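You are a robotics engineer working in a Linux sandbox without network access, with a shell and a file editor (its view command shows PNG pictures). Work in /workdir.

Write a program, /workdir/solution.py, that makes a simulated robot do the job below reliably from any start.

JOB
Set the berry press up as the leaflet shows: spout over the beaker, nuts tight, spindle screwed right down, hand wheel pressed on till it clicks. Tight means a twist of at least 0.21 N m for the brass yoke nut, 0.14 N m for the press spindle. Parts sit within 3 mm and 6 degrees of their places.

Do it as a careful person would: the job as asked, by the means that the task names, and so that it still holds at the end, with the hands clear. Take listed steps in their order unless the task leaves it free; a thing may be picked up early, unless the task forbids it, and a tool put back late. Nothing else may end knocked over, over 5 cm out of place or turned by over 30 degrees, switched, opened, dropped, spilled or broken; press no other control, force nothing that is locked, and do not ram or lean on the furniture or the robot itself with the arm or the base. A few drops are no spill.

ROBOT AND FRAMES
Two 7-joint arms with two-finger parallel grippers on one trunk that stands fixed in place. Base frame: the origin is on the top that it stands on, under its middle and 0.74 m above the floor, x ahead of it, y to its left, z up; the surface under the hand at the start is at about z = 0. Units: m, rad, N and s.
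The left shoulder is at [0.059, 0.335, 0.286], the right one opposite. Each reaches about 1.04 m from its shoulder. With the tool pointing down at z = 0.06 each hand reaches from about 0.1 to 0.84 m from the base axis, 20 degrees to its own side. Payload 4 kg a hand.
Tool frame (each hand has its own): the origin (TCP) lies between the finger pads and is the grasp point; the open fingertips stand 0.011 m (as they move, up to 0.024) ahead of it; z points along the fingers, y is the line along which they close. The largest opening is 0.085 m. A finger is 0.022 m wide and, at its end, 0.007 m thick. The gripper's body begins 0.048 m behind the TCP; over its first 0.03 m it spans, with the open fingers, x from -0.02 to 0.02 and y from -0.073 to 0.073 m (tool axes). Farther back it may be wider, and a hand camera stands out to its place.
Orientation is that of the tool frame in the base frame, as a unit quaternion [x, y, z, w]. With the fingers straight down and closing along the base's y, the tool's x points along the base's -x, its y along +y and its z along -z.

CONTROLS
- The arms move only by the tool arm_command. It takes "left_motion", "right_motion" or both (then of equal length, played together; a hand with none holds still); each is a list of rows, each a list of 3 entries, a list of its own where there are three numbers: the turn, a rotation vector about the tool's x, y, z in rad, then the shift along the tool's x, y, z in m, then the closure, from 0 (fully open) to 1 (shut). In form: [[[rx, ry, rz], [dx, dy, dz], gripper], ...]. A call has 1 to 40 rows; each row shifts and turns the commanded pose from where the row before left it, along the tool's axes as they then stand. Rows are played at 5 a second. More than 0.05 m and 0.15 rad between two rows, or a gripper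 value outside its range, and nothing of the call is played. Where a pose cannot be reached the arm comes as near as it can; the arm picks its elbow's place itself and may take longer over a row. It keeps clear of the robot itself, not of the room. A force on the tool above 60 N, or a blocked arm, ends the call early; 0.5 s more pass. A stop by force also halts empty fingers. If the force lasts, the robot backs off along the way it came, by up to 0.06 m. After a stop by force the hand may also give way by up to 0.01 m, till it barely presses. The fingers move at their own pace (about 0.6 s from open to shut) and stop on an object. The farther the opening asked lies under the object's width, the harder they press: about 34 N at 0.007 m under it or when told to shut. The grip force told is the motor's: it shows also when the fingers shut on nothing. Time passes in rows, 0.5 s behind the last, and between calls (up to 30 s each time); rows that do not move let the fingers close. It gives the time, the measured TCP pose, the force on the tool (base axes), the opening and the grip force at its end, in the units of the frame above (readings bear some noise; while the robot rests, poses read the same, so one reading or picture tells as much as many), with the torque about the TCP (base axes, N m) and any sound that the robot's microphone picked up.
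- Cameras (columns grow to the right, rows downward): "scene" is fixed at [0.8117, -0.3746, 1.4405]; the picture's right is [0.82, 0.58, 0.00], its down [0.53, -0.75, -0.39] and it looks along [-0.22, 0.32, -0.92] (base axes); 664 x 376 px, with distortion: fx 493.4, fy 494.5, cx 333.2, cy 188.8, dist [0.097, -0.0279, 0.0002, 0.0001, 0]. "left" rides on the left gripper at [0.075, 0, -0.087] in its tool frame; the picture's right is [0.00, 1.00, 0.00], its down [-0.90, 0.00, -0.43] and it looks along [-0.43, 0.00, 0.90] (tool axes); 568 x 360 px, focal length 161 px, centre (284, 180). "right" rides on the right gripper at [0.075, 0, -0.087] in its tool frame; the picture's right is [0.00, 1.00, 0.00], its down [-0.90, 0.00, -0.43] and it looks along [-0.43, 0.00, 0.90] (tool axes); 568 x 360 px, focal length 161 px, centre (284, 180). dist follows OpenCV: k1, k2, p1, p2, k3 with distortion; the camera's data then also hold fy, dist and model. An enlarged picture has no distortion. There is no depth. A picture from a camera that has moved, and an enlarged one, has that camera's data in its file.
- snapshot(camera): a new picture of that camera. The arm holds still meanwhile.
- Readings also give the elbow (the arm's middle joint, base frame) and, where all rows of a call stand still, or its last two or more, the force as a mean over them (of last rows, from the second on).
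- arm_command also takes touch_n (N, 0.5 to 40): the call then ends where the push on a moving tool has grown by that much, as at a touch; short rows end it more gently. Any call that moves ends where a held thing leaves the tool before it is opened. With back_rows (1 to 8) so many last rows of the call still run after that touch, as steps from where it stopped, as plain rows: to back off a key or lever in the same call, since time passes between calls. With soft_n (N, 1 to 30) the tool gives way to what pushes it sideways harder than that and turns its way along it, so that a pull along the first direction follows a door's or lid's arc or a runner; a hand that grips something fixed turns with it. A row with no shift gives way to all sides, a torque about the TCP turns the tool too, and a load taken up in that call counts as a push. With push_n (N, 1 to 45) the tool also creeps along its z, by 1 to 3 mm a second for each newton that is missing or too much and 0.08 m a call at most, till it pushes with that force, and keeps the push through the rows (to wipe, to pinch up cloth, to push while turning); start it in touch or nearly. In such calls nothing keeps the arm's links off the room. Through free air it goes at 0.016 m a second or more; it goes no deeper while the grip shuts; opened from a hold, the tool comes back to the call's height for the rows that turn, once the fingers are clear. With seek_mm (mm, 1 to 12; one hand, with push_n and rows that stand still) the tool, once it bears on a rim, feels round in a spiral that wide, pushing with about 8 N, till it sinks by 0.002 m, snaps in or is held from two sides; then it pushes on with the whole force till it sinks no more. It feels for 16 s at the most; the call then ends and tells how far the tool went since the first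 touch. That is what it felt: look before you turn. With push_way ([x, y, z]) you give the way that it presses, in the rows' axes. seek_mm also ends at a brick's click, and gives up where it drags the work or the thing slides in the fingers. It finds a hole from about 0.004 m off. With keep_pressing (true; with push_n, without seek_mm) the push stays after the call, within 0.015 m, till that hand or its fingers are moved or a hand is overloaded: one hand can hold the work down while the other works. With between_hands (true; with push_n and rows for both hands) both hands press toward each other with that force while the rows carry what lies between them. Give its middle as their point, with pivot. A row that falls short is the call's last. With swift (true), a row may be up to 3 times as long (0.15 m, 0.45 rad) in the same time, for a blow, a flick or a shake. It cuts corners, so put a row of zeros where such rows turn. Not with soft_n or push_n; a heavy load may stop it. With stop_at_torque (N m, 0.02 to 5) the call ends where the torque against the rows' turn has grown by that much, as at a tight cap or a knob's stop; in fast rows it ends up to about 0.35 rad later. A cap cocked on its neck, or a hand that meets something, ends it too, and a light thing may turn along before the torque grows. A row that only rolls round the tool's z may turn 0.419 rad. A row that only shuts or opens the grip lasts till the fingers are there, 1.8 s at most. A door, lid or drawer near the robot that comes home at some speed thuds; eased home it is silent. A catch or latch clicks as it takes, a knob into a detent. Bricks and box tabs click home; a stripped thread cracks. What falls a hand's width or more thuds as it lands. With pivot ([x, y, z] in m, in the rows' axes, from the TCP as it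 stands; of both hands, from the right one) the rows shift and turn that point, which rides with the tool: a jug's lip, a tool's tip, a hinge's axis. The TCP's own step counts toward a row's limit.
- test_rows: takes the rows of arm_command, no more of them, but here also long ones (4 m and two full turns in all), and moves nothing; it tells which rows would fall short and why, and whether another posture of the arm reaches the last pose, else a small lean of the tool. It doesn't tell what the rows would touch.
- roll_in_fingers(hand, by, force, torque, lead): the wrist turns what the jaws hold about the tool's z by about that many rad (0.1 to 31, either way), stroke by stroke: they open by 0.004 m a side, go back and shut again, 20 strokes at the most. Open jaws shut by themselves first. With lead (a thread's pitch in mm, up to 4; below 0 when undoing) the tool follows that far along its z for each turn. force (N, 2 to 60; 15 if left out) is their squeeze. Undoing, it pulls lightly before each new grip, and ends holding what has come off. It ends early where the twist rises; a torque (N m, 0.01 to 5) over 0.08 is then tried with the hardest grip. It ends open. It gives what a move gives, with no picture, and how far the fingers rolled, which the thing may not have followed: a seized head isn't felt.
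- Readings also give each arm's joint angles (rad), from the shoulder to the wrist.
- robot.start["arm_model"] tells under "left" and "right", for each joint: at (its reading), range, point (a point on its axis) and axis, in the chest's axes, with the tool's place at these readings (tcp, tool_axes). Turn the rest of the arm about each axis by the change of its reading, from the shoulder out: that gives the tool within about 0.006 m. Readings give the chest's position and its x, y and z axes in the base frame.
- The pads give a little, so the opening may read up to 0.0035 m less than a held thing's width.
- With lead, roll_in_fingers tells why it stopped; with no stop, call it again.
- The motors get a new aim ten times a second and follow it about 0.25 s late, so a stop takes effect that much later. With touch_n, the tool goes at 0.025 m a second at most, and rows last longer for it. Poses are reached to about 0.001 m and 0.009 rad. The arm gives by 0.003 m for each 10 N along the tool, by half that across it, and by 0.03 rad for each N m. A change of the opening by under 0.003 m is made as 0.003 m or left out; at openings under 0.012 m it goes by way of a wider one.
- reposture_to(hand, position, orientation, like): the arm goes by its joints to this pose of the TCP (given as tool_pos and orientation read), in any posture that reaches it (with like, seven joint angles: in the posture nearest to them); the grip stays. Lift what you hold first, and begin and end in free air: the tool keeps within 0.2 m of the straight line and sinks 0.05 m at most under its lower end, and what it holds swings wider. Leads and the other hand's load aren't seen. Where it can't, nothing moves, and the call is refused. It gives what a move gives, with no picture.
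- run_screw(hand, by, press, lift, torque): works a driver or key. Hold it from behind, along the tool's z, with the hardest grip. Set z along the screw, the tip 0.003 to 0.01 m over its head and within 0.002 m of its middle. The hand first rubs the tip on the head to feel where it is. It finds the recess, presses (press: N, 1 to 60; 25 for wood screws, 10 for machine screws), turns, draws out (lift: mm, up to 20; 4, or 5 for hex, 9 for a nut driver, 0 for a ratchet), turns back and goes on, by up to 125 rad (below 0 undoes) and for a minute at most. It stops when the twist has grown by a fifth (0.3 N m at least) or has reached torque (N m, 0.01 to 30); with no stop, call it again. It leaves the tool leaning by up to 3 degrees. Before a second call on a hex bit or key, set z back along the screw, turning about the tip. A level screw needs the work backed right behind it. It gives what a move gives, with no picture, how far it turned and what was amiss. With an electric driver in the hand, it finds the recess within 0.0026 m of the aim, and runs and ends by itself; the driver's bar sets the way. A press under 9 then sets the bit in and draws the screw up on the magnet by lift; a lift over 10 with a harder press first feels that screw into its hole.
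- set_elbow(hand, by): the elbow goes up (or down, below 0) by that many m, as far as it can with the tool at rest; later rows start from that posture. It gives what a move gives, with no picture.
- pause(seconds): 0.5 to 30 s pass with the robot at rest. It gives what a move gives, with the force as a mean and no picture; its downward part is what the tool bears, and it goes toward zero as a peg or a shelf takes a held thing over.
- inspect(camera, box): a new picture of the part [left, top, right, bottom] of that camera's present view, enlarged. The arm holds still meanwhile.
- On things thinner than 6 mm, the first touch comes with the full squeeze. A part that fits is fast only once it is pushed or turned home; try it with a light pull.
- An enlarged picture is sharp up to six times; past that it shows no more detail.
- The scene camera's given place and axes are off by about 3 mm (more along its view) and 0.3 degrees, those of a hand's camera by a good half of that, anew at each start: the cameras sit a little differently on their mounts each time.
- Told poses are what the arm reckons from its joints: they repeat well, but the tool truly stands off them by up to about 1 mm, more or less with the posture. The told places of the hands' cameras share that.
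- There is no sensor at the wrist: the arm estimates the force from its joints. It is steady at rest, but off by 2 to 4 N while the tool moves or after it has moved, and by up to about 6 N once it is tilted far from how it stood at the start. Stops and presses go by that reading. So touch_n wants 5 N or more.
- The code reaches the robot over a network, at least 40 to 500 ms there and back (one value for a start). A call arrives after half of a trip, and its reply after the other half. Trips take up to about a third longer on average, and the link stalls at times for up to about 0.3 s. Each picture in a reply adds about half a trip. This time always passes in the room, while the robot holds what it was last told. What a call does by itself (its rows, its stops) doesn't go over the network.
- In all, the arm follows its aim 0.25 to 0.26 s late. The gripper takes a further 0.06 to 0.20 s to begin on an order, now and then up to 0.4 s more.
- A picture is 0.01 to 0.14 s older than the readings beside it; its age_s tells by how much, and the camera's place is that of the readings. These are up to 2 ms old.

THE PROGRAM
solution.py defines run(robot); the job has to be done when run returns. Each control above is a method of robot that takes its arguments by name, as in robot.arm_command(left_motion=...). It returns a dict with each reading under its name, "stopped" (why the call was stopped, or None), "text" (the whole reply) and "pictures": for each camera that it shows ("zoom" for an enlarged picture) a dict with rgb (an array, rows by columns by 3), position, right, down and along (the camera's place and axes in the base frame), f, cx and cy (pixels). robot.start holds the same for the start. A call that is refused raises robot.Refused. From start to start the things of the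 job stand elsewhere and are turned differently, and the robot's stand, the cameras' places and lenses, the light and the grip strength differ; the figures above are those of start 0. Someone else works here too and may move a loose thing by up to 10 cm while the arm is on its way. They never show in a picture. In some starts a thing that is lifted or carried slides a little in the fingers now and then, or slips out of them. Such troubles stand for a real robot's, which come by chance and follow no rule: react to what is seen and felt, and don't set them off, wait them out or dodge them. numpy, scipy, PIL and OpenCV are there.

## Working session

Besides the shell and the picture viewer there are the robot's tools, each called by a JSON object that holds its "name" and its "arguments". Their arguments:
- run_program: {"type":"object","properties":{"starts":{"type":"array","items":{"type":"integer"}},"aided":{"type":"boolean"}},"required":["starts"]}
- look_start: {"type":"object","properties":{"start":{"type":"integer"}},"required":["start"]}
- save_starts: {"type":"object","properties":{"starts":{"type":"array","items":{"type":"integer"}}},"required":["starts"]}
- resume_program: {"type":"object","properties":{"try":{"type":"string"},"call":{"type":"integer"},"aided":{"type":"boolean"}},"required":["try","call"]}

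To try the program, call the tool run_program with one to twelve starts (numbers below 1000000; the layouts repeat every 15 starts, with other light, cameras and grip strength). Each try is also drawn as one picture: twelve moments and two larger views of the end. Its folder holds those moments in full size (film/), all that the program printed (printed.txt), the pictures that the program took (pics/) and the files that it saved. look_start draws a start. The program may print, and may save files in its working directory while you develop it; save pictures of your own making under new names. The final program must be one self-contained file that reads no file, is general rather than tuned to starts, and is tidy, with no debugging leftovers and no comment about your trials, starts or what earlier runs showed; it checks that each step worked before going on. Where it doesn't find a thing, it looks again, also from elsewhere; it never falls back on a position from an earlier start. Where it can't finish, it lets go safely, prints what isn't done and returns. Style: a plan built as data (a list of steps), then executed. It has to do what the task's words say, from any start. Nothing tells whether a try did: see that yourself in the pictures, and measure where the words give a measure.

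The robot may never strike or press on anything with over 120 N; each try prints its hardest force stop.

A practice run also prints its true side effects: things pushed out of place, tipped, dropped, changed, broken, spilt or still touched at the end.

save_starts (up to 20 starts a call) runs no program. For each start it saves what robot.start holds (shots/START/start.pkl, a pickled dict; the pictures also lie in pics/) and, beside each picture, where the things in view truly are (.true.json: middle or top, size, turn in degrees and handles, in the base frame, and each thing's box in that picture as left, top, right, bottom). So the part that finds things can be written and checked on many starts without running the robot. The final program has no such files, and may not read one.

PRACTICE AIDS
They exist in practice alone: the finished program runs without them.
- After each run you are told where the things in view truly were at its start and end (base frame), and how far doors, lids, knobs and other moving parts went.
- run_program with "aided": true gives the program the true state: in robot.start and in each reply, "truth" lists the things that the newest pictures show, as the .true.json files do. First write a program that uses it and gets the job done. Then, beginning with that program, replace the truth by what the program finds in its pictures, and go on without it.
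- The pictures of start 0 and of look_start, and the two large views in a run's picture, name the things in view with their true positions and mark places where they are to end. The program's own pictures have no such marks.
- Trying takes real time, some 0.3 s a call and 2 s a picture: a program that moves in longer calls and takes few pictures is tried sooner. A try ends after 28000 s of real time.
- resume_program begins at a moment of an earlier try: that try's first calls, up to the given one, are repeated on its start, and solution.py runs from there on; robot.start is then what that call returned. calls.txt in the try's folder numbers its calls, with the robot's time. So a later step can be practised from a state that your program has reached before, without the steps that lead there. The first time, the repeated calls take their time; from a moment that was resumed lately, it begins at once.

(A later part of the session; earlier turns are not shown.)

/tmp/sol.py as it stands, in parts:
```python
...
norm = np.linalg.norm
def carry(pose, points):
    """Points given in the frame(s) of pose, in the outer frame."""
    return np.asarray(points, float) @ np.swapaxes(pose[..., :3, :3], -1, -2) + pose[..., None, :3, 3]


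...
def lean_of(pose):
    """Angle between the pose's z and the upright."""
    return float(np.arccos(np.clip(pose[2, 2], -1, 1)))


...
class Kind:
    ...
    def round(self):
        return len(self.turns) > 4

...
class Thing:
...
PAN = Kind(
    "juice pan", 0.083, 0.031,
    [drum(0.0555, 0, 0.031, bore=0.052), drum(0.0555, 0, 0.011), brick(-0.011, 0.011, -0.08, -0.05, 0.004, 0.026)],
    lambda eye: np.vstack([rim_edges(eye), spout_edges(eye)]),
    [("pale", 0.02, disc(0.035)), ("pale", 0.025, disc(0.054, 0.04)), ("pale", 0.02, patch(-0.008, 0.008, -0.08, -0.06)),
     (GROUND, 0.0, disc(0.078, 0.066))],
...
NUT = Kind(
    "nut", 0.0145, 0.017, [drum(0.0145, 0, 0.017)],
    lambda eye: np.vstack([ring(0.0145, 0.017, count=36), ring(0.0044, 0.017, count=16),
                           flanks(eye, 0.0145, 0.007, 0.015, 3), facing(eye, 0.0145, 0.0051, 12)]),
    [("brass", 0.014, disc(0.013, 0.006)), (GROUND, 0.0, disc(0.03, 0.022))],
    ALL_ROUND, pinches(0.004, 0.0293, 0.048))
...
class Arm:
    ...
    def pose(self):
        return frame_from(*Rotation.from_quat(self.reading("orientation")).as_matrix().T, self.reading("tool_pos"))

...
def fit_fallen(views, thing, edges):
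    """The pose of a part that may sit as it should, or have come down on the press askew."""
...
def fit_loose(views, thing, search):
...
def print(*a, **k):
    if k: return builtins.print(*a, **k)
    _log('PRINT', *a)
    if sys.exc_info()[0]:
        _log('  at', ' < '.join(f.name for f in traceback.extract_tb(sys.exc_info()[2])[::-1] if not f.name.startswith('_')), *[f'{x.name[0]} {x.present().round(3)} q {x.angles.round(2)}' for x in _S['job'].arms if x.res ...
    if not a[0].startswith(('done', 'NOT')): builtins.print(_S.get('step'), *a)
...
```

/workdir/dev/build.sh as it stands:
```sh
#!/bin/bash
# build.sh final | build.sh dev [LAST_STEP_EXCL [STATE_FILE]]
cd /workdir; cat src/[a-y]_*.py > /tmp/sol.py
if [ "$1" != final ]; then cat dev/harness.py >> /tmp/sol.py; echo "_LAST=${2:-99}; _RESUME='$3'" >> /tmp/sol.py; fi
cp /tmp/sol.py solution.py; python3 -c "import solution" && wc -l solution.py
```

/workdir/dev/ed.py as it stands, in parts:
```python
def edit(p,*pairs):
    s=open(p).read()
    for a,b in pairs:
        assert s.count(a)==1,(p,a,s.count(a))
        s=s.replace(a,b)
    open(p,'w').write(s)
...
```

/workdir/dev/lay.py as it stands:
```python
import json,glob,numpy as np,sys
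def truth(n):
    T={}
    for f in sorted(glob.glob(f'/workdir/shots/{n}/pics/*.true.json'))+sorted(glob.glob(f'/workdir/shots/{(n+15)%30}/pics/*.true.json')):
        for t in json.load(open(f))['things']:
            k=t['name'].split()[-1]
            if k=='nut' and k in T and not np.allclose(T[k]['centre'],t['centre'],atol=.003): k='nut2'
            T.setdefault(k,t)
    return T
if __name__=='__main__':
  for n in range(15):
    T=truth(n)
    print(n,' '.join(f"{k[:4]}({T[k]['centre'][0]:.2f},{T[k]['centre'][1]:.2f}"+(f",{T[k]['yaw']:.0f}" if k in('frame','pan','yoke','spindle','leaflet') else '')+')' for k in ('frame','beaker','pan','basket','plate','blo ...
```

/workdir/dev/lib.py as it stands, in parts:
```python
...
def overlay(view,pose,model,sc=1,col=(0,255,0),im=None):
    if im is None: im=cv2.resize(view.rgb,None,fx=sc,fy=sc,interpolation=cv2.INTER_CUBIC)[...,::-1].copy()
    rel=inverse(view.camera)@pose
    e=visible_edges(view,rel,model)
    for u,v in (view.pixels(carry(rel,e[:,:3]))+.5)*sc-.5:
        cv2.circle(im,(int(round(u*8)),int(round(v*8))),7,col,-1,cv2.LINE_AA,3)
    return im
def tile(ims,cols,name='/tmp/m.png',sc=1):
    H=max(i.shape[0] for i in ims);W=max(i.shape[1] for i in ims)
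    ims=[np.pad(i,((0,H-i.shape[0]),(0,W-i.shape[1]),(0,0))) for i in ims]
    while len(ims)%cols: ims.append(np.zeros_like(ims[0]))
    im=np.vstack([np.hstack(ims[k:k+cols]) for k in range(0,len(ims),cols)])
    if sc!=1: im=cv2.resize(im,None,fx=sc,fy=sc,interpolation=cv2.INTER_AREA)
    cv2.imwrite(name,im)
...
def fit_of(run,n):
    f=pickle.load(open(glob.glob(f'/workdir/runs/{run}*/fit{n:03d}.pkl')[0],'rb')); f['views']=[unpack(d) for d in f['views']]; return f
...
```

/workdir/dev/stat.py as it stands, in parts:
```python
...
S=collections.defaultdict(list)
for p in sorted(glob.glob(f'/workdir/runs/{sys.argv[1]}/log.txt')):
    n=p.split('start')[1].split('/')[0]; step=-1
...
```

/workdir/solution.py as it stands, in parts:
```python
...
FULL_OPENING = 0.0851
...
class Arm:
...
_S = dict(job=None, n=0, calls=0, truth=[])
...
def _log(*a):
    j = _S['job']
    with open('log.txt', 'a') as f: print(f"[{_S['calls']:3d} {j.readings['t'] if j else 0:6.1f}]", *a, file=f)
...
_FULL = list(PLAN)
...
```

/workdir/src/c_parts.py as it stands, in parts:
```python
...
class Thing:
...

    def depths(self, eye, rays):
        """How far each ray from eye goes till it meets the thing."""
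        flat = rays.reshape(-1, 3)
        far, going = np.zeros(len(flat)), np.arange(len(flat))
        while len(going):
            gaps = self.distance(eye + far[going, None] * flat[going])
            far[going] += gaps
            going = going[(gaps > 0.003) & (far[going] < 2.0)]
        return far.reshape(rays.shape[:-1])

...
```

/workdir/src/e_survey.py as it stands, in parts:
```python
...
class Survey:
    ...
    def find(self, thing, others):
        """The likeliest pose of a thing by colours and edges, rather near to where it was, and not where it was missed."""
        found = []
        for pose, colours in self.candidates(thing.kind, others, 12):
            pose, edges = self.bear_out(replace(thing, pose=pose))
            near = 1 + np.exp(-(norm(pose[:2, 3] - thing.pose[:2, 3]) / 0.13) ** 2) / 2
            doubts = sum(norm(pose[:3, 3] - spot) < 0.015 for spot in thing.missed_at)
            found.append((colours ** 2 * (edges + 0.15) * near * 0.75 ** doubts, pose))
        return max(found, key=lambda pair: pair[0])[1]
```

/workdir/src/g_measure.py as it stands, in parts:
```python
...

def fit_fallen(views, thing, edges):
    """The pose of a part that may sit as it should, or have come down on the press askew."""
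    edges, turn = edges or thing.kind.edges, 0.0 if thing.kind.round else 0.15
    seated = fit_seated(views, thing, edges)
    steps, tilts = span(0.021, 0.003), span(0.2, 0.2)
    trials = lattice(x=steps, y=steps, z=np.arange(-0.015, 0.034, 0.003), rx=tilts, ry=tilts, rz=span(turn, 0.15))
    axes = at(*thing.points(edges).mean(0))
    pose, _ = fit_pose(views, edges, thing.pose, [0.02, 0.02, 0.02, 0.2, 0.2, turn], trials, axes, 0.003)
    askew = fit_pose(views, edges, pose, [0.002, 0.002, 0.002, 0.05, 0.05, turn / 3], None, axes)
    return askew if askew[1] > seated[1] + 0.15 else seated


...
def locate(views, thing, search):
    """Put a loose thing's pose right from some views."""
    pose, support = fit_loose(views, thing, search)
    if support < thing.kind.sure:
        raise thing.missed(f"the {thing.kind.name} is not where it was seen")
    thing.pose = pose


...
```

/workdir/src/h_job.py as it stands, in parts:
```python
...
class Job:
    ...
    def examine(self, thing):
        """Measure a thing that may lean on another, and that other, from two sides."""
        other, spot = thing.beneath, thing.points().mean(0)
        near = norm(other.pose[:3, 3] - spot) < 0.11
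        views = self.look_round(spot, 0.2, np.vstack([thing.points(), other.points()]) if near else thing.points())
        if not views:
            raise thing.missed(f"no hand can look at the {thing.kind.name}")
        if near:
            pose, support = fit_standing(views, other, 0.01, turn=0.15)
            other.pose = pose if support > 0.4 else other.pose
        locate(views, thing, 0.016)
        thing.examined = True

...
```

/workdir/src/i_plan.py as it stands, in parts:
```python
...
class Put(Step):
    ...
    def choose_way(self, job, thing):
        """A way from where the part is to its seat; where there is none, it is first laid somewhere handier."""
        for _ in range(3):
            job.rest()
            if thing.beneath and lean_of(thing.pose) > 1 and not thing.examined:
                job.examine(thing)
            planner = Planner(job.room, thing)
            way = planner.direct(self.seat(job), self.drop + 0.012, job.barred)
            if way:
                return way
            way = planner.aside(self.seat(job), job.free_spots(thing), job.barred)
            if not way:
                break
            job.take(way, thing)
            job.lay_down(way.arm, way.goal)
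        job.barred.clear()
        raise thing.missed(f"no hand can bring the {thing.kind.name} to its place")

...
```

```bash
cd /workdir; grep -H FINAL runs/038_*/log.txt | sed 's#runs/038_start##; s#/log.txt##'; python3 dev/stat.py '038_*' | cut -c1-220
```

```text
112:[643 1373.5] FINAL bea 0.7/-1 pan 1.0/1/1d bas 0.1/1 pla 1.1/0 blo 0.9/0 yok 1.1/0 nut 0.3/-1 nut 0.5/-1 spi 1.1/0 whe 1.1/1
113:[606 1419.3] FINAL bea 0.2/-0 pan 0.5/1/-1d bas 1.3/1 pla 0.2/0 blo 0.8/0 yok 1.3/0 nut 0.9/-0 nut 1.3/-0 spi 1.3/0 whe 1.3/1
114:[531 1347.0] FINAL bea 1.0/-0 pan 1.4/1/1d bas 0.8/1 pla 1.0/0 blo 1.0/0 yok 0.2/0 nut 0.4/-0 nut 0.8/-0 spi 0.2/0 whe 0.2/1
115:[586 1328.8] FINAL bea 1.3/-1 pan 0.7/1/-1d bas 0.4/1 pla 1.0/0 blo 0.4/0 yok 1.0/0 nut 0.6/-1 nut 0.7/-1 spi 1.0/0 whe 1.0/1
116:[795 1902.5] FINAL bea 1.4/-1 pan 0.5/1/0d bas 1.0/1 pla 1.4/0 blo 1.4/0 yok 1.4/0 nut 0.0/-1 nut 0.0/-1 spi 1.4/0 whe 1.4/1
117:[535 1263.9] FINAL bea 1.4/-1 pan 0.6/1/0d bas 1.3/1 pla 1.8/0 blo 2.0/0 yok 1.0/0 nut 0.5/-1 nut 1.0/-1 spi 1.0/0 whe 1.0/1
118:[567 1286.9] FINAL bea 0.8/-1 pan 0.3/1/-2d bas 0.7/1 pla 1.7/0 blo 1.7/0 yok 1.1/0 nut 0.8/-1 nut 0.2/-1 spi 1.1/0 whe 1.1/1
119:[570 1348.5] FINAL bea 1.0/-1 pan 1.1/1/0d bas 1.0/1 pla 0.0/0 blo 1.0/0 yok 1.0/0 nut 0.0/-1 nut 0.0/-1 spi 1.0/0 whe 1.0/1
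120:[552 1364.9] FINAL bea 0.9/-1 pan 0.8/1/0d bas 1.4/1 pla 1.1/0 blo 1.1/0 yok 1.7/0 nut 0.7/-1 nut 0.7/-1 spi 1.7/0 whe 1.7/1
121:[723 1653.9] FINAL bea 1.3/-1 pan 1.0/0/0d bas 1.0/0 pla 1.0/-0 blo 1.0/-0 yok 1.5/-0 nut 0.3/-1 nut 1.0/-1 spi 1.5/-0 whe 1.5/0
122:[588 1326.8] FINAL bea 0.5/-0 pan 1.4/1/-1d bas 0.7/1 pla 0.4/0 blo 0.4/0 yok 0.7/0 nut 1.5/-0 nut 0.4/-0 spi 0.7/0 whe 0.7/1
123:[683 1504.9] FINAL bea 0.0/-1 pan 0.5/1/0d bas 0.0/1 pla 1.0/0 blo 0.0/0 yok 0.0/0 nut 0.0/-1 nut 0.0/-1 spi 0.0/0 whe 0.0/1
112 [138  232.9]   fit21 load juice pan ok=True 0.67 open 0.0036 off [-1.1  0.6  5.3] [-0.5 -0.7  1.2] err [ 0.9 -0.7  0.6] yaw -1.6 tilt 0.9/1
112 [141  237.3]   fit22 load juice pan ok=True 0.64 open 0.0036 off [-1.3  0.9  8.5] [-1.6 -2.2  1.2] err [-0.5 -0.1  0.7] yaw -1.4 tilt 1.7/2
113 [133  249.8]   fit23 load basket ok=True 0.73 open 0.0063 off [-0.4  0.2  7.9] [-0.2 -0.2  0.1] err [ 0.5 -0.7 -1.2] tilt 0.1/1
113 [157  290.8]   fit28 load press plate ok=True 0.86 open 0.0215 off [-0.   0.2  3.2] [-0.2 -0.1 -0. ] err [-0.5  0.5 -0.3] tilt 0.2/0
113 [160  294.1]   fit29 load press plate ok=True 0.83 open 0.0215 off [-0.   0.1  3.2] [-0.2 -0.1 -0. ] err [-0.8 -0.7 -0.5] tilt 0.4/1
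114 [211  401.7]   fit44 load nut ok=True 0.92 open 0.0288 off [-0.1 -0.2  4.2] [ 0.1 -0.1 -0. ] err [1.1 0.4 1.3] tilt 0.4/0
114 [214  405.0]   fit45 load nut ok=True 0.94 open 0.0288 off [-0.1 -0.2  4.2] [ 0.1 -0.1 -0. ] err [0.5 0.7 1.7] tilt 0.3/1
115 [ 82  155.7]   fit13 load juice pan ok=True 0.91 open 0.0036 off [-0.  -0.2  5.9] [-0.4 -0.8 -0.2] err [-0.1 -0.9 -1. ] yaw 0.7 tilt 0.7/1
115 [ 85  160.6]   fit14 load juice pan ok=True 0.92 open 0.0036 off [ 0.1 -0.2  5.9] [-0.3 -0.5 -0.1] err [ 0.2 -1.1 -1.1] yaw 0.7 tilt 0.1/1
116 [195  406.3]   fit26 load juice pan ok=True 0.85 open 0.0036 off [ 0.1 -1.   8.3] [-0.2  0.1 -0.3] err [ 0.1 -0.2 -1.6] yaw -0.2 tilt 0.5/1
116 [572 1256.5]   fit73 load nut ok=True 0.66 open 0.0308 off [ 0.3 -0.4 -0.4] [-0.8  5.8 -0.3] err [-0.8  0.3 -0.5] tilt 6.0/10
116 [576 1262.7]   fit74 load nut ok=True 0.61 open 0.0308 off [ 0.3 -0.5 -0.4] [-0.8  5.8 -0.3] err [ 0.6  0.3 -0.3] tilt 5.9/9
121 [159  290.2]   fit24 load basket ok=True 0.68 open 0.0061 off [-0.  -0.7  3.6] [ 0.1 -0.  -0.1] err [0.9 1.  0.2] tilt 0.5/0
check_seat basket                  n= 12 med 0.67 low 0.60(114:22) 0.62(115:21) 0.64(117:22) | err 1.4(113:24) 1.3(121:25) yaw 0.0
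check_seat beaker                  n= 12 med 0.97 low 0.90(114:9) 0.91(119:9) 0.93(122:9) | err 1.1(119:9) 1.1(121:9) yaw 0.0
check_seat hand wheel              n= 24 med 0.96 low 0.72(116:94) 0.86(122:76) 0.87(122:74) | err 1.3(115:75) 1.3(122:74) yaw 0.0
check_seat juice pan               n= 12 med 0.90 low 0.44(117:15) 0.45(114:15) 0.71(118:15) | err 2.3(117:15) 1.7(121:15) yaw 1.7
check_seat nut                     n= 48 med 0.80 low 0.70(120:55) 0.71(119:58) 0.71(116:75) | err 1.9(115:55) 1.7(115:45) yaw 0.0
check_seat press plate             n= 12 med 0.95 low 0.90(119:30) 0.90(116:39) 0.90(114:28) | err 1.0(118:27) 0.8(114:28) yaw 0.0
check_seat pressure block          n= 12 med 0.93 low 0.78(113:40) 0.82(122:33) 0.88(123:44) | err 0.9(122:33) 0.8(113:40) yaw 0.0
check_seat spindle                 n= 24 med 0.58 low 0.48(113:72) 0.50(123:78) 0.50(117:64) | err 2.9(117:64) 2.9(114:64) yaw 0.0
check_seat yoke                    n= 12 med 0.83 low 0.68(114:40) 0.70(119:42) 0.78(112:47) | err 1.3(121:43) 1.2(118:39) yaw 0.5
examine spindle holder             n=  9 med 0.72 low 0.58(121:68) 0.61(118:56) 0.70(115:56) | err 0.8(113:63) 0.8(123:67) yaw 0.2
find_parts juice pan               n= 15 med 0.59 low 0.49(116:2) 0.52(117:2) 0.56(116:17) | err 2.9(117:2) 2.4(123:2) yaw 8.5
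follow_frame press frame           n= 25 med 0.53 low 0.37(116:54) 0.38(116:60) 0.39(121:58) | err 2.7(121:18) 2.4(122:1) yaw 1.3
locate basket                      n= 26 med 0.68 low 0.57(119:19) 0.58(114:17) 0.61(117:18) | err 1.7(113:19) 1.5(113:20) yaw 0.0
locate beaker                      n= 24 med 0.98 low 0.91(112:5) 0.91(119:5) 0.92(114:5) | err 1.4(122:4) 1.3(122:5) yaw 0.0
locate hand wheel                  n= 24 med 0.97 low 0.62(116:87) 0.79(122:69) 0.88(120:69) | err 1.5(122:69) 1.4(121:83) yaw 0.0
locate juice pan                   n= 39 med 0.90 low 0.00(116:10) 0.03(112:11) 0.76(118:10) | err 103.8(112:11) 1.8(117:10) yaw 4.3
locate nut                         n= 58 med 0.87 low 0.01(121:57) 0.09(122:41) 0.37(116:56) | err 74.8(121:57) 57.1(122:41) yaw 0.0
locate press plate                 n= 24 med 0.94 low 0.89(123:26) 0.90(116:35) 0.91(122:23) | err 1.1(121:26) 1.0(118:22) yaw 0.0
locate pressure block              n= 30 med 0.90 low 0.10(113:32) 0.69(113:35) 0.76(123:31) | err 82.7(113:32) 1.2(123:40) yaw 0.0
locate spindle                     n= 54 med 0.72 low 0.57(118:62) 0.59(118:63) 0.60(121:74) | err 2.0(118:62) 1.6(118:63) yaw 0.0
locate yoke                        n= 24 med 0.90 low 0.72(114:35) 0.76(119:38) 0.77(114:36) | err 1.5(121:38) 1.5(121:39) yaw 0.6
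peek press frame @0                n= 12 med 0.91 low 0.80(123:6) 0.80(116:6) 0.88(121:6) | err 2.0(121:6) 1.4(113:6) yaw 0.6
peek press frame @1                n= 12 med 0.75 low 0.48(114:12) 0.61(116:24) 0.64(117:12) | err 2.1(121:12) 1.2(115:12) yaw 0.7
peek press frame @2                n= 12 med 0.78 low 0.59(118:18) 0.63(114:19) 0.72(120:18) | err 1.7(121:22) 1.2(120:18) yaw 0.6
peek press frame @3                n= 12 med 0.83 low 0.72(115:24) 0.75(123:27) 0.75(120:24) | err 1.6(121:28) 1.4(118:24) yaw 0.5
peek press frame @4                n= 12 med 0.82 low 0.71(120:30) 0.76(116:42) 0.77(118:30) | err 1.6(121:34) 1.1(116:42) yaw 0.6
peek press frame @5                n= 12 med 0.81 low 0.69(119:39) 0.77(115:36) 0.78(116:48) | err 1.9(121:40) 1.8(118:36) yaw 0.7
peek press frame @6                n= 12 med 0.94 low 0.57(113:49) 0.73(116:64) 0.85(120:42) | err 2.2(113:49) 1.8(121:46) yaw 0.7
peek press frame @8                n= 12 med 0.90 low 0.58(116:72) 0.75(121:62) 0.82(114:51) | err 2.3(116:72) 1.4(121:62) yaw 0.7
peek spindle @12                   n= 12 med 0.63 low 0.48(113:75) 0.50(117:69) 0.58(123:83) | err 1.3(115:72) 1.0(118:72) yaw 0.0
peek yoke @10                      n= 12 med 0.83 low 0.75(117:61) 0.77(113:67) 0.79(121:76) | err 1.3(123:75) 1.1(121:76) yaw 0.5
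search_seat juice pan              n=  2 med 0.72 low 0.69(114:16) 0.72(117:16) | err 0.7(114:16) 0.3(117:16) yaw 0.8
stand_over hand wheel              n= 12 med 0.97 low 0.83(116:93) 0.90(122:75) 0.92(115:76) | err 1.3(122:75) 1.2(113:79) yaw 0.0
stand_over nut                     n= 24 med 0.81 low 0.70(120:54) 0.71(113:53) 0.73(122:50) | err 2.0(115:54) 1.6(115:46) yaw 0.0
stand_over spindle                 n= 12 med 0.64 low 0.56(120:67) 0.58(115:68) 0.58(113:71) | err 1.3(113:71) 1.2(118:68) yaw 0.0
```

```bash
cd /workdir; grep -v "^\[[ 0-9.]*\]      [a-z]" runs/038_start116/log.txt | sed -n '/STEP 6/,/STEP 9/p' | grep -v roll_in | cut -c1-210; grep "nut" runs/038_start116/log.txt | grep "^\[[ 0-9.]*\]      "
```

```text
[311  632.3] STEP 6 start the first nut (real 961)
[313  638.1] take nut left cost 0.37 grasp [ 0.647  -0.037   0.0279 -0.     -0.     -0.5236] goal [ 0.6227  0.0409  0.2514 -0.     -0.     -0.5203]
[317  645.8]   fit52 locate nut s=0.79 moved [-0.4 -0.6  0.6] 0.0deg err [0.6 0.4 0.1] tilt 0.0/0
[319  648.7]   fit53 locate nut s=0.91 moved [-0.  -0.3  0.1] 0.0deg err [0.6 0.2 0.3] tilt 0.0/0
[322  658.7]   held 0.0293 F [1.5 1.5 0.9]
[324  658.7]   said arm_command l heard: thud | stopped in row 7 (left hand): the held thing left the tool F [0.6, 1.5, -0.3] z 0.2724
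[324  661.5] PRINT   the nut slipped out of the fingers
[324  661.5]   at call < play < follow < travel < peek < lower < <genexpr> < do < carry_out l [ 0.647 -0.038  0.272 -0.013 -0.155 -0.519] q [ 0.52  0.92 -0.15  0.55  0.12  1.52 -0.08]
[333  678.4]   tuck right [ 0.1772 -0.1539  0.6499] -> [ 0.2159 -0.2151  0.6589] off 0.01 tool 6.3 in 3.2s
[337  688.8]   tuck right [ 0.3678 -0.2251  0.5529] -> [ 0.3589 -0.1839  0.5442] off 0.03 tool 2.9 in 5.8s
[365  731.2]   tuck right [ 0.3109 -0.1982  0.5959] -> [ 0.3079 -0.169   0.585 ] off 0.03 tool 0.6 in 2.3s
[368  734.9]   fit54 follow_frame press frame s=0.37 moved [-0.4  0.2  0. ] 0.2deg err [-0.1  1.7 -0.3] yaw 0.5 tilt 0.0/0
[368  734.9] survey 55 wall [ 0.505 -0.431] 179.4
[368  734.9] take nut right cost 0.58 grasp [ 0.7234 -0.2136  0.0285 -0.     -0.0524  0.7854] goal [ 0.622   0.0405  0.252  -0.     -0.0524  0.5269]
[371  750.1]   fit56 locate nut s=0.37 moved [-0.7  0.6  0.1] 0.0deg err [ 2.3  2.6 -1.4] tilt 0.0/12
[371  750.1] PRINT   the nut is not where it was seen
[371  750.1]   at locate < take < do < carry_out r [ 0.72  -0.216  0.117  0.005 -0.05   0.789] q [ 0.36  1.04  0.61  0.86 -0.57  1.33  0.89]
[399  799.2]   tuck right [ 0.0861 -0.15    0.6651] -> [ 0.1531 -0.2359  0.685 ] off 0.00 tool 6.9 in 4.3s
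[406  808.4]   tuck right [ 0.3029 -0.2541  0.621 ] -> [ 0.2968 -0.2049  0.6111] off 0.05 tool 2.9 in 2.8s
[409  811.9]   fit57 follow_frame press frame s=0.40 moved [-2.1  0.9  0. ] 1.1deg err [-1.4  1.6 -0.3] yaw 0.7 tilt 0.0/0
[409  811.9] survey 58 wall [ 0.505 -0.433] 179.7
[409  811.9] take nut right cost 0.78 grasp [ 0.7206 -0.2137  0.0285 -0.     -0.0524  1.0472] goal [ 0.622   0.0405  0.252  -0.     -0.0524  0.5269]
[412  827.0]   fit59 locate nut s=0.40 moved [ 1.2 -1.5  0.2] 0.0deg err [ 1.2  0.5 -1.3] tilt 0.0/12
[412  827.0] PRINT   the nut is not where it was seen
[412  827.0]   at locate < take < do < carry_out r [ 0.718 -0.218  0.118  0.005 -0.051  1.043] q [ 0.29  1.02  0.4   0.85 -0.4   1.31  1.08]
[449  884.8]   fit60 follow_frame press frame s=0.38 moved [ 0.  -0.1  0. ] 0.0deg err [-0.1  1.4 -0.3] yaw 0.5 tilt 0.0/0
[449  884.8] survey 61 wall [ 0.505 -0.433] 179.7
[449  884.8] take nut left cost 0.67 grasp [ 0.728   0.088   0.0279 -0.     -0.     -1.0472] goal [ 0.6227  0.0409  0.2514 -0.     -0.     -0.5203]
[453  904.4]   fit62 locate nut s=0.79 moved [ 0.1 -1.3  0.6] 0.0deg err [ 0.1 -0.3  0.1] tilt 0.0/0
[455  907.3]   fit63 locate nut s=0.93 moved [-0.  -0.5  0.1] 0.0deg err [ 0.1 -0.8  0.3] tilt 0.0/0
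[461  920.7]   held 0.0296 F [ 0.4  0.1 -1.2]
[464  926.1]   fit64 peek press frame s=0.73 moved [-0.3 -0.2  0. ] 0.0deg err [ 0.2  0.6 -0.2] yaw 0.2 tilt 0.0/0
[465  926.1]   fit65 load nut ok=True 0.90 open 0.0296 off [-0.4 -0.  -0. ] [ 0.  -0.2  0. ] err [ 0.8 -0.1 -0.3] tilt 0.3/1
[468  929.9]   fit66 load nut ok=True 0.90 open 0.0296 off [-0.4 -0.  -0. ] [ 0.1 -0.3  0. ] err [ 0.7 -0.3 -0.4] tilt 0.3/1
[473  936.3]   said arm_command l stopped in row 10 (left hand): TOUCH F [1.1, -0.8, 1.7] z 0.2516
[473  939.2]   sank hit=True z 0.2237
[473  939.2]   let go at z 0.2237 F [ 1.1 -0.8  1.7]
[476  943.8]   fit67 check_seat nut s=0.91 moved [ 0.5 -0.6  0.6] 0.0deg err [ 0.9 -0.9  0.6] tilt 0.0/0
[476  943.8] PRINT done: start the first nut
[476  943.8] STEP 7 tighten the first nut (real 1342)
[479  948.7]   tuck left [0.3429 0.224  0.5791] -> [0.327  0.1941 0.582 ] off 0.02 tool 6.3 in 2.1s [0.3401 0.2163 0.5785]
[480  948.7]   fit68 stand_over nut s=0.79 moved [-0.2  0.1  0.5] 0.0deg err [ 0.7 -0.8  0.5] tilt 0.0/0
[553 1219.5]   fit69 check_seat nut s=0.76 moved [-0.1  0.7  0.3] 0.0deg err [ 0.7 -0.1  0.8] tilt 0.0/0
[553 1219.5] PRINT done: tighten the first nut
[553 1219.5] STEP 8 start the second nut (real 1789)
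[556 1225.8] take nut right cost 1.54 grasp [ 0.721  -0.2075  0.0303 -0.     -0.3491 -1.5708] goal [ 0.6181  0.1929  0.2538 -0.     -0.3491  0.7887]
[559 1230.9]   fit70 locate nut s=0.73 moved [ 0.6 -0.7  0.3] 0.0deg err [ 0.6  1.3 -1.2] tilt 0.0/12
[561 1233.9]   fit71 locate nut s=0.54 moved [ 0.7 -0.5  0.1] 0.0deg err [ 1.4  0.8 -1.1] tilt 0.0/12
[567 1247.1]   held 0.0308 F [-0.6 -1.5 -1. ]
[568 1250.2]   tuck right [ 0.4101 -0.1429  0.4259] -> [ 0.4261 -0.2018  0.4481] off 0.02 tool 3.7 in 3.1s
[571 1256.5]   fit72 peek press frame s=0.58 moved [ 0.4 -2.8  0. ] 0.0deg err [ 0.6 -2.2 -0.2] yaw 0.2 tilt 0.0/0
[572 1256.5]   fit73 load nut ok=True 0.66 open 0.0308 off [ 0.3 -0.4 -0.4] [-0.8  5.8 -0.3] err [-0.8  0.3 -0.5] tilt 6.0/10
[573 1260.4]   tuck right [ 0.3321 -0.1679  0.563 ] -> [ 0.2869 -0.1259  0.576 ] off 0.01 tool 6.3 in 3.9s
[576 1262.7]   fit74 load nut ok=True 0.61 open 0.0308 off [ 0.3 -0.5 -0.4] [-0.8  5.8 -0.3] err [ 0.6  0.3 -0.3] tilt 5.9/9
[579 1266.9]   said arm_command r right hand out of reach, approached as far as the arm can: row 1 (row 1: joint 4 at its end (1 is at the shoulder); short by 0.003 m and 0.017 rad) F [0.7, 0.4, -1.1] z 0.2653
[580 1268.2]   said arm_command r right hand out of reach, approached as far as the arm can: row 1 (row 1: joint 4 at its end (1 is at the shoulder); short by 0.003 m and 0.017 rad) F [0.6, 0.5, -1.1] z 0.2654
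[581 1269.5]   said arm_command r stopped in row 7 (right hand): TOUCH F [-0.1, -0.3, 1.7] z 0.2613
[581 1271.9]   sank hit=True z 0.2312
[583 1274.4]   said arm_command r the right tool went since the first touch: [0.0001, 0.0031, -0.0092] | stopped in row 8 (right hand): it sank and bears again, or is held from two sides F [0.3, 0.7, 0.5] z 0.2
[583 1279.0]   let go at z 0.2209 F [0.3 0.7 0.5]
[586 1283.6]   fit75 check_seat nut s=0.71 moved [-0.3  2.3  0.5] 0.0deg err [-0.  -0.8  0.5] tilt 0.0/0
[586 1283.6] PRINT done: start the second nut
[586 1283.6] STEP 9 tighten the second nut (real 1891)
[ 31   57.3]      first nut [ 0.647 -0.037] err [ 1.   1.  -0.5] tilt 0.0/0
[ 31   57.3]      second nut [0.728 0.088] err [ 0.   1.  -0.5] tilt 0.0/0
[102  203.0]      first nut [ 0.644 -0.037] err [-2.   1.  -0.5] tilt 0.0/0
[102  203.0]      second nut [0.728 0.088] err [ 0.   1.  -0.5] tilt 0.0/0
[155  310.5]      first nut [ 0.647 -0.037] err [ 1.   1.  -0.5] tilt 0.0/0
[155  310.5]      second nut [0.728 0.088] err [ 0.   1.  -0.5] tilt 0.0/0
[368  734.9]      first nut [ 0.724 -0.213] err [ 3.   2.  -1.5] tilt 0.0/12
[368  734.9]      second nut [0.728 0.088] err [ 0.   1.  -0.5] tilt 0.0/0
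[409  811.9]      first nut [ 0.721 -0.213] err [ 0.   2.  -1.5] tilt 0.0/12
[409  811.9]      second nut [0.728 0.088] err [ 0.   1.  -0.5] tilt 0.0/0
[449  884.8]      first nut [0.728 0.088] err [ 0.   1.  -0.5] tilt 0.0/0
[449  884.8]      second nut [ 0.721 -0.213] err [ 0.   2.  -1.5] tilt 0.0/12
```

```bash
cd /workdir; cat > /tmp/t1.py <<'E'
exec(open('/workdir/dev/lib.py').read())
ims=[]
for r,n,m in (('038_start116',56,NUT.edges),('038_start116',71,NUT.edges),('038_start114',15,PAN.edges),('038_start117',15,PAN.edges),('038_start117',64,head_edges),('038_start114',64,head_edges),('038_start113',72,head_edges),('038_start113',75,head_edges)):
    f=fit_of(r,n); v=f['views'][0]
    ims.append(overlay(v,f['pose'],m,sc=1.4))
tile(ims,2)
E
python3 /tmp/t1.py
```

```text
(no output)
```

View /tmp/m.png

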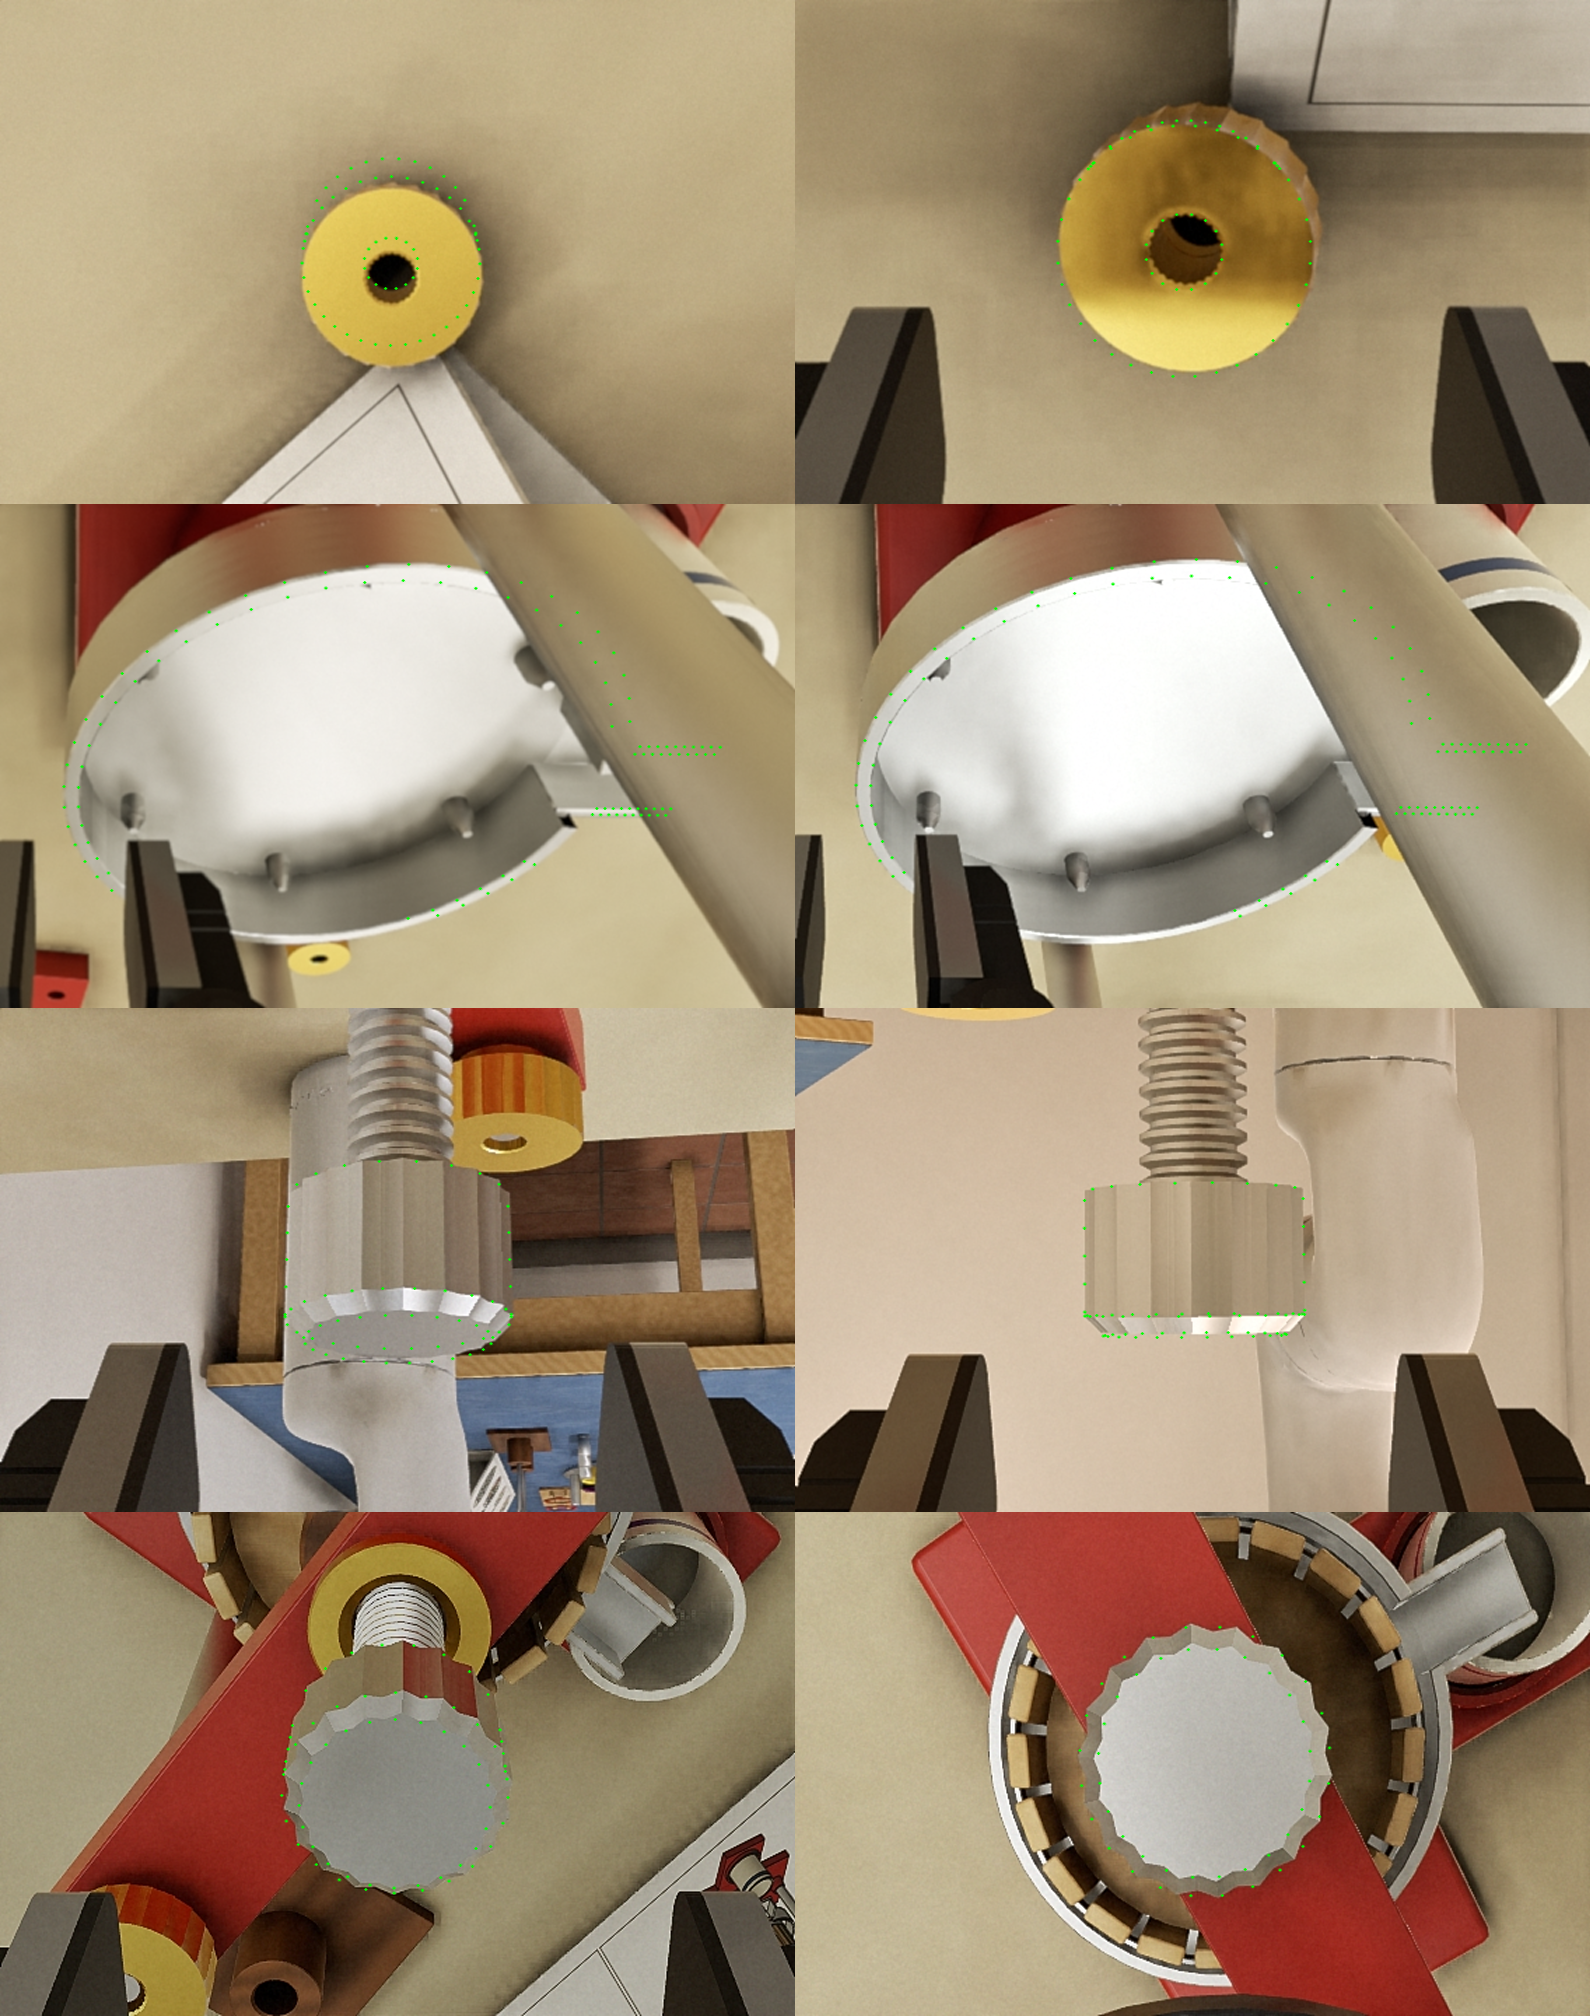

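```bash
cd /workdir; cat > /tmp/t1.py <<'E'
exec(open('/workdir/dev/lib.py').read())
import time
F={n:fit_of('038_start116',n) for n in (56,59,70,71)}
t=[t for t in F[56]['truth'] if 'nut' in t['name']]; print(t)
for pair in ((56,59),(56,70),(59,70),(59,71)):
    t0=time.time()
    th=Thing(NUT,F[56]['guess']); vs=[F[n]['views'][0] for n in pair]
    p,s=fit_fallen(vs,th,None); print(pair,s,np.degrees(lean_of(p)),p[:3,2],carry(p,[[0,0,.0085]]),time.time()-t0)
    for n in F:
        th.pose=p; q,s=fit_loose(F[n]['views'],th,.008); print('    ',n,round(s,2),((q-p)[:3,3]*1000).round(1))
E
python3 /tmp/t1.py
```

```text
[{'name': 'brass yoke nut', 'centre': [0.728, 0.087, 0.009], 'size': [0.029, 0.029, 0.017], 'yaw': 65.0, 'tilt': 0, 'foot_top_z': [0.0, 0.017]}, {'name': 'brass yoke nut', 'centre': [0.721, -0.215, 0.01], 'size': [0.029, 0.029, 0.017], 'yaw': 44.0, 'tilt': 12, 'foot_top_z': [-0.001, 0.021]}]
(56, 59) 0.6142857142857143 10.870076217279715 [0.1521 0.1115 0.9821] [[ 0.7218 -0.2141  0.014 ]] 0.45700883865356445
     56 0.69 [-0.3 -0.1 -0.4]
     59 0.71 [ 0.2 -0.1 -0.1]
     70 0.71 [-1.3 -0.6 -0.2]
     71 0.61 [-0.6 -2.2 -0.5]
(56, 70) 0.6857142857142857 14.461622016586302 [0.1887 0.1636 0.9683] [[ 0.7206 -0.215   0.0117]] 0.3830585479736328
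     56 0.78 [ 0.1 -0.   0.1]
     59 0.69 [ 0.8 -0.1  0.3]
     70 0.7 [-0.2  0.1  0.3]
     71 0.83 [ 0.2 -1.  -0.1]
(59, 70) 0.38524590163934425 0.0 [0. 0. 1.] [[ 0.7218 -0.2139  0.0091]] 0.3827505111694336
     56 0.43 [ 0.2 -0.1  0.2]
     59 0.4 [-0.1 -1.6 -0. ]
     70 0.77 [-0.1  0.2  0.2]
     71 0.56 [ 0.6 -0.4  0.1]
(59, 71) 0.7 12.05245556162449 [0.1182 0.1721 0.978 ] [[ 0.7213 -0.2159  0.0104]] 0.4302811622619629
     56 0.67 [-0.2  0.6  0.4]
     59 0.63 [0.5 0.4 0.4]
     70 0.73 [-0.5  1.   0.5]
     71 0.8 [-0.  -0.1  0.3]
```

```bash
cd /workdir; cat > /tmp/e.py <<'E'
exec(open('/workdir/dev/ed.py').read())
edit('src/c_parts.py',('''    def depths(self, eye, rays):''','''    def doubts(self, pose):
        """How often it was sought in vain at about this pose."""
        return sum(norm(pose[:3, 3] - spot) < 0.015 for spot in self.missed_at)

    def depths(self, eye, rays):'''))
edit('src/e_survey.py',('''            doubts = sum(norm(pose[:3, 3] - spot) < 0.015 for spot in thing.missed_at)
''',''),('0.75 ** doubts','0.75 ** thing.doubts(pose)'))
edit('src/i_plan.py',('''            if thing.beneath and lean_of(thing.pose) > 1 and not thing.examined:''','''            if not thing.examined and (lean_of(thing.pose) > 1 or thing.doubts(thing.pose)):'''))
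edit('src/h_job.py',('''        near = norm(other.pose[:3, 3] - spot) < 0.11
''','''        near = other and norm(other.pose[:3, 3] - spot) < 0.11
'''),('''        locate(views, thing, 0.016)
        thing.examined = True''','''        if lean_of(thing.pose) < 1:
            thing.pose, _ = fit_fallen(views, thing)
        locate(views, thing, 0.016)
        thing.examined = True'''))
edit('src/g_measure.py',('''def fit_fallen(views, thing, edges):
    """The pose of a part that may sit as it should, or have come down on the press askew."""''','''def fit_fallen(views, thing, edges=None):
    """The pose of a part that may stand as it should, or have come down askew on something."""'''))
E
python3 /tmp/e.py; dev/build.sh dev; cat dev/mc.py | head -80
```

```text
2208 solution.py
# mc.py SEED.. : the whole plan on mock arms, with perfect sight, displaced parts and a noisy wall; reports troubles and least true gaps
exec(open('/workdir/dev/plan_test.py').read())
import traceback
W={}
def note(a,P,t):
    TT=W['fix']; g=[W['j'].room.clearance(placed(P,hand_balls(a.opening)),TT).min(),W['j'].room.clearance(link_balls(a.shoulder,*t[1:]),TT).min()]
    if min(g)<.012: W['out'].append(f"near{W['step']}:{g[0]:.3f}/{g[1]:.3f}@{sys._getframe(2).f_code.co_name}")
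def fol(a,stances,*_,short=.005,**k):
    P=tool_pose(between([a.present(),*stances])); t=a.chain.track(a.angles,P)
    if t is None: raise Trouble(f'the {a.name} arm fell short {a.angles.round(2)} {a.present().round(2)} {stances[-1].round(2)}')
    set_q(a,t[0][-1]); note(a,P,t)
    if a.load: a.load.pose=a.pose@a.held
def fingers(a,o,wait=True):
    a.closure=1-o/FULL_OPENING; a.readings[a.name+'_opening']=a.grip.width if (o==0 and a.grip) else o
def sink(a,d,*_,**k): a.glide(raised(a.pose,.003-d)); return True
def roll(a,turn):
    P=np.array([a.pose@at(yaw=t) for t in np.linspace(0,turn,16)]); t=a.chain.track(a.angles,P)
    if t is None: raise Trouble(f'roll limit {a.name} {a.angles} {a.present()}')
    set_q(a,t[0][-1]); note(a,P,t)
def call(a,c,**k):
    if c=='roll_in_fingers':
        roll(a,k['by']); W['k']=W.get('k',0)+1; return {'stopped':'torque' if W['k']%2==0 else None,'fingers rolled':30}
    return W['start']
Arm.follow=fol; Arm.set_fingers=fingers; Arm.sink=sink; Arm.call=call; Arm.look=lambda a,*_:None; Arm.bear_down=lambda a,*_,**k:{'text':'snap'}
locate=lambda *a:None; measure_load=lambda *a:True; fit_standing=fit_seated=lambda v,t,*a,**k:(t.pose,1.)
Survey=lambda v:None; Job.find_parts=lambda s,v:None
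def displace(j,t,rng,far):
    for _ in range(200):
        d=rng.uniform(-far,far,2)
        if norm(d)>far: continue
        c=t.pose[:3,3]; P=at(*d)@at(*c,rng.uniform(-.5,.5) if far<.11 else rng.uniform(-3.1,3.1))@at(*-c)@t.pose
        if t.kind is SPINDLE: P=resting((at(*carry(P,[[0,0,.048]])[0,:2],0,np.arctan2(P[1,2],P[0,2])))[None],t.beneath)[0]
        b=placed(P,t.kind.balls); others=[o for o in j.room.things if o is not t and not(t.kind is FRAME and o.fitted)]
        if min((o.distance(b[:,:3])-b[:,3]).min() for o in others)>.004 and norm(j.free_ground[:,:2]-P[:2,3],axis=1).min()<.1 and P[0,3]<.93: 
            S=P@inverse(t.pose)
            for o in ([o for o in j.parts.values() if o.fitted] if t.kind is FRAME else [t]): o.pose=S@o.pose
            return
def trial(seed):
    rng=np.random.default_rng(seed); n=seed%15; t0=time.time(); W.update(rng=rng,out=[],step='s',start=start_of(n))
    T=truth_of(n); L=tpose(T,'leaflet'); wy=round(yaw_of(L)/(np.pi/4))*np.pi/4
    wall=at(yaw=wy)@at(y={0:.445,4:.445,2:.80,1:.60,3:.60}[abs(round(wy/np.pi*4))]); W['fix']=[Thing(LEAFLET,L),Thing(WALL,wall)]
    class R: start=W['start']; Refused=KeyError
    j=W['j']=Job(R); j.leaflet.pose=L; j.wall.pose=wall@at(y=-rng.uniform(0,.028),yaw=rng.uniform(-.015,.015))
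    fr=tpose(T,'frame'); j.room.things=j.fixtures+[Thing(UNSEEN_FRAME,fr)]
    g=grid(np.arange(0.2, 0.8, 0.03), span(0.54, 0.03), [0]); d=carry(inverse(wall),g)[:,1]; j.free_ground=g[(d<-.08)&(d>-.7)]
    global print
    _p=print
    def print(*a):
        W['out'].append(f"{W['step']}:{a[0].strip()}<"+'<'.join(f.name for f in traceback.extract_tb(sys.exc_info()[2])[::-1][1:4]))
    try:
        for a in j.arms: j.room.choose_rest(a,fr)
        j.rest(); j.survey([])
        for k,K in PARTS.items():
            P=tpose(T,NAMES.get(k,k))
            if K is SPINDLE:
                t=T['spindle']; P=at(*t['centre'],np.radians(t['yaw']+90))@pitched(np.radians(min(t['tilt'],180-t['tilt'])))@at(z=-.048)@at(yaw=np.pi)
            j.parts[k].pose=P
        j.parts['frame'].fitted=True; j.room.things=j.fixtures+list(j.parts.values())
        for i,st in enumerate(PLAN):
            W['step']=i
            if isinstance(st,Put):
                r=rng.uniform(); t=j.parts[st.part]
                if r<.4: displace(j,t,rng,.1 if r<.3 else .3)
                if r>.97: j.free_hands(); displace(j,j.parts['frame'],rng,.1)
                if r<.06: j.free_hands(); j.search_table(t)
            carry_out(st,j)
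        j.free_hands()
    except Trouble as e: print('FAILED '+str(e))
    print=_p; out=[]
    for o in W['out']:
        if o not in out: out.append(o)
    print(seed,n,f'{time.time()-t0:.0f}s',*out,flush=True)
if sys.argv[0].endswith('mc.py'):
    for s in map(int,sys.argv[1:]): trial(s)
```

```bash
cd /workdir; cat > dev/x_drop.py <<'E'

# ---- practice only: let parts fall in mid-carry, to try the recovery
import os
_rng = np.random.default_rng(int.from_bytes(os.urandom(4), 'little'))
_play = Arm.play
def _play2(s, rows, **k):
    names = [f.name for f in traceback.extract_stack()]
    if s.load and 'peek' in names and _S['step'] not in _S.setdefault('tried', set()) and len(rows) > 4:
        _S['tried'].add(_S['step'])
        if _rng.uniform() < 0.55:
            n = int(_rng.integers(2, min(len(rows) - 1, 14))); gap = 1 - min(s.opening + 0.008, FULL_OPENING) / FULL_OPENING
            rows = rows[:n] + [[r[0], r[1], gap] for r in rows[n:n + 3]]; kind = s.load.kind; s.closure = gap
            try: _play(s, rows, **k)
            finally:
                T = s.robot.snapshot(camera='scene').get('truth') or []
                _log('DROP', kind.name, 'from', s.pose[:3, 3].round(3), [(t['centre'], t['tilt']) for t in T if t['name'].split()[-1] == kind.name.split()[-1]])
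    return _play(s, rows, **k)
Arm.play = _play2
_FULL[:] = [s for i, s in enumerate(_FULL) if i in (0, 1, 2, 3, 4, 5, 6, 8)]
ATTEMPTS = 5
E
dev/build.sh dev; cat dev/x_drop.py >> solution.py; python3 -c "import solution"
```

```text
2208 solution.py
```

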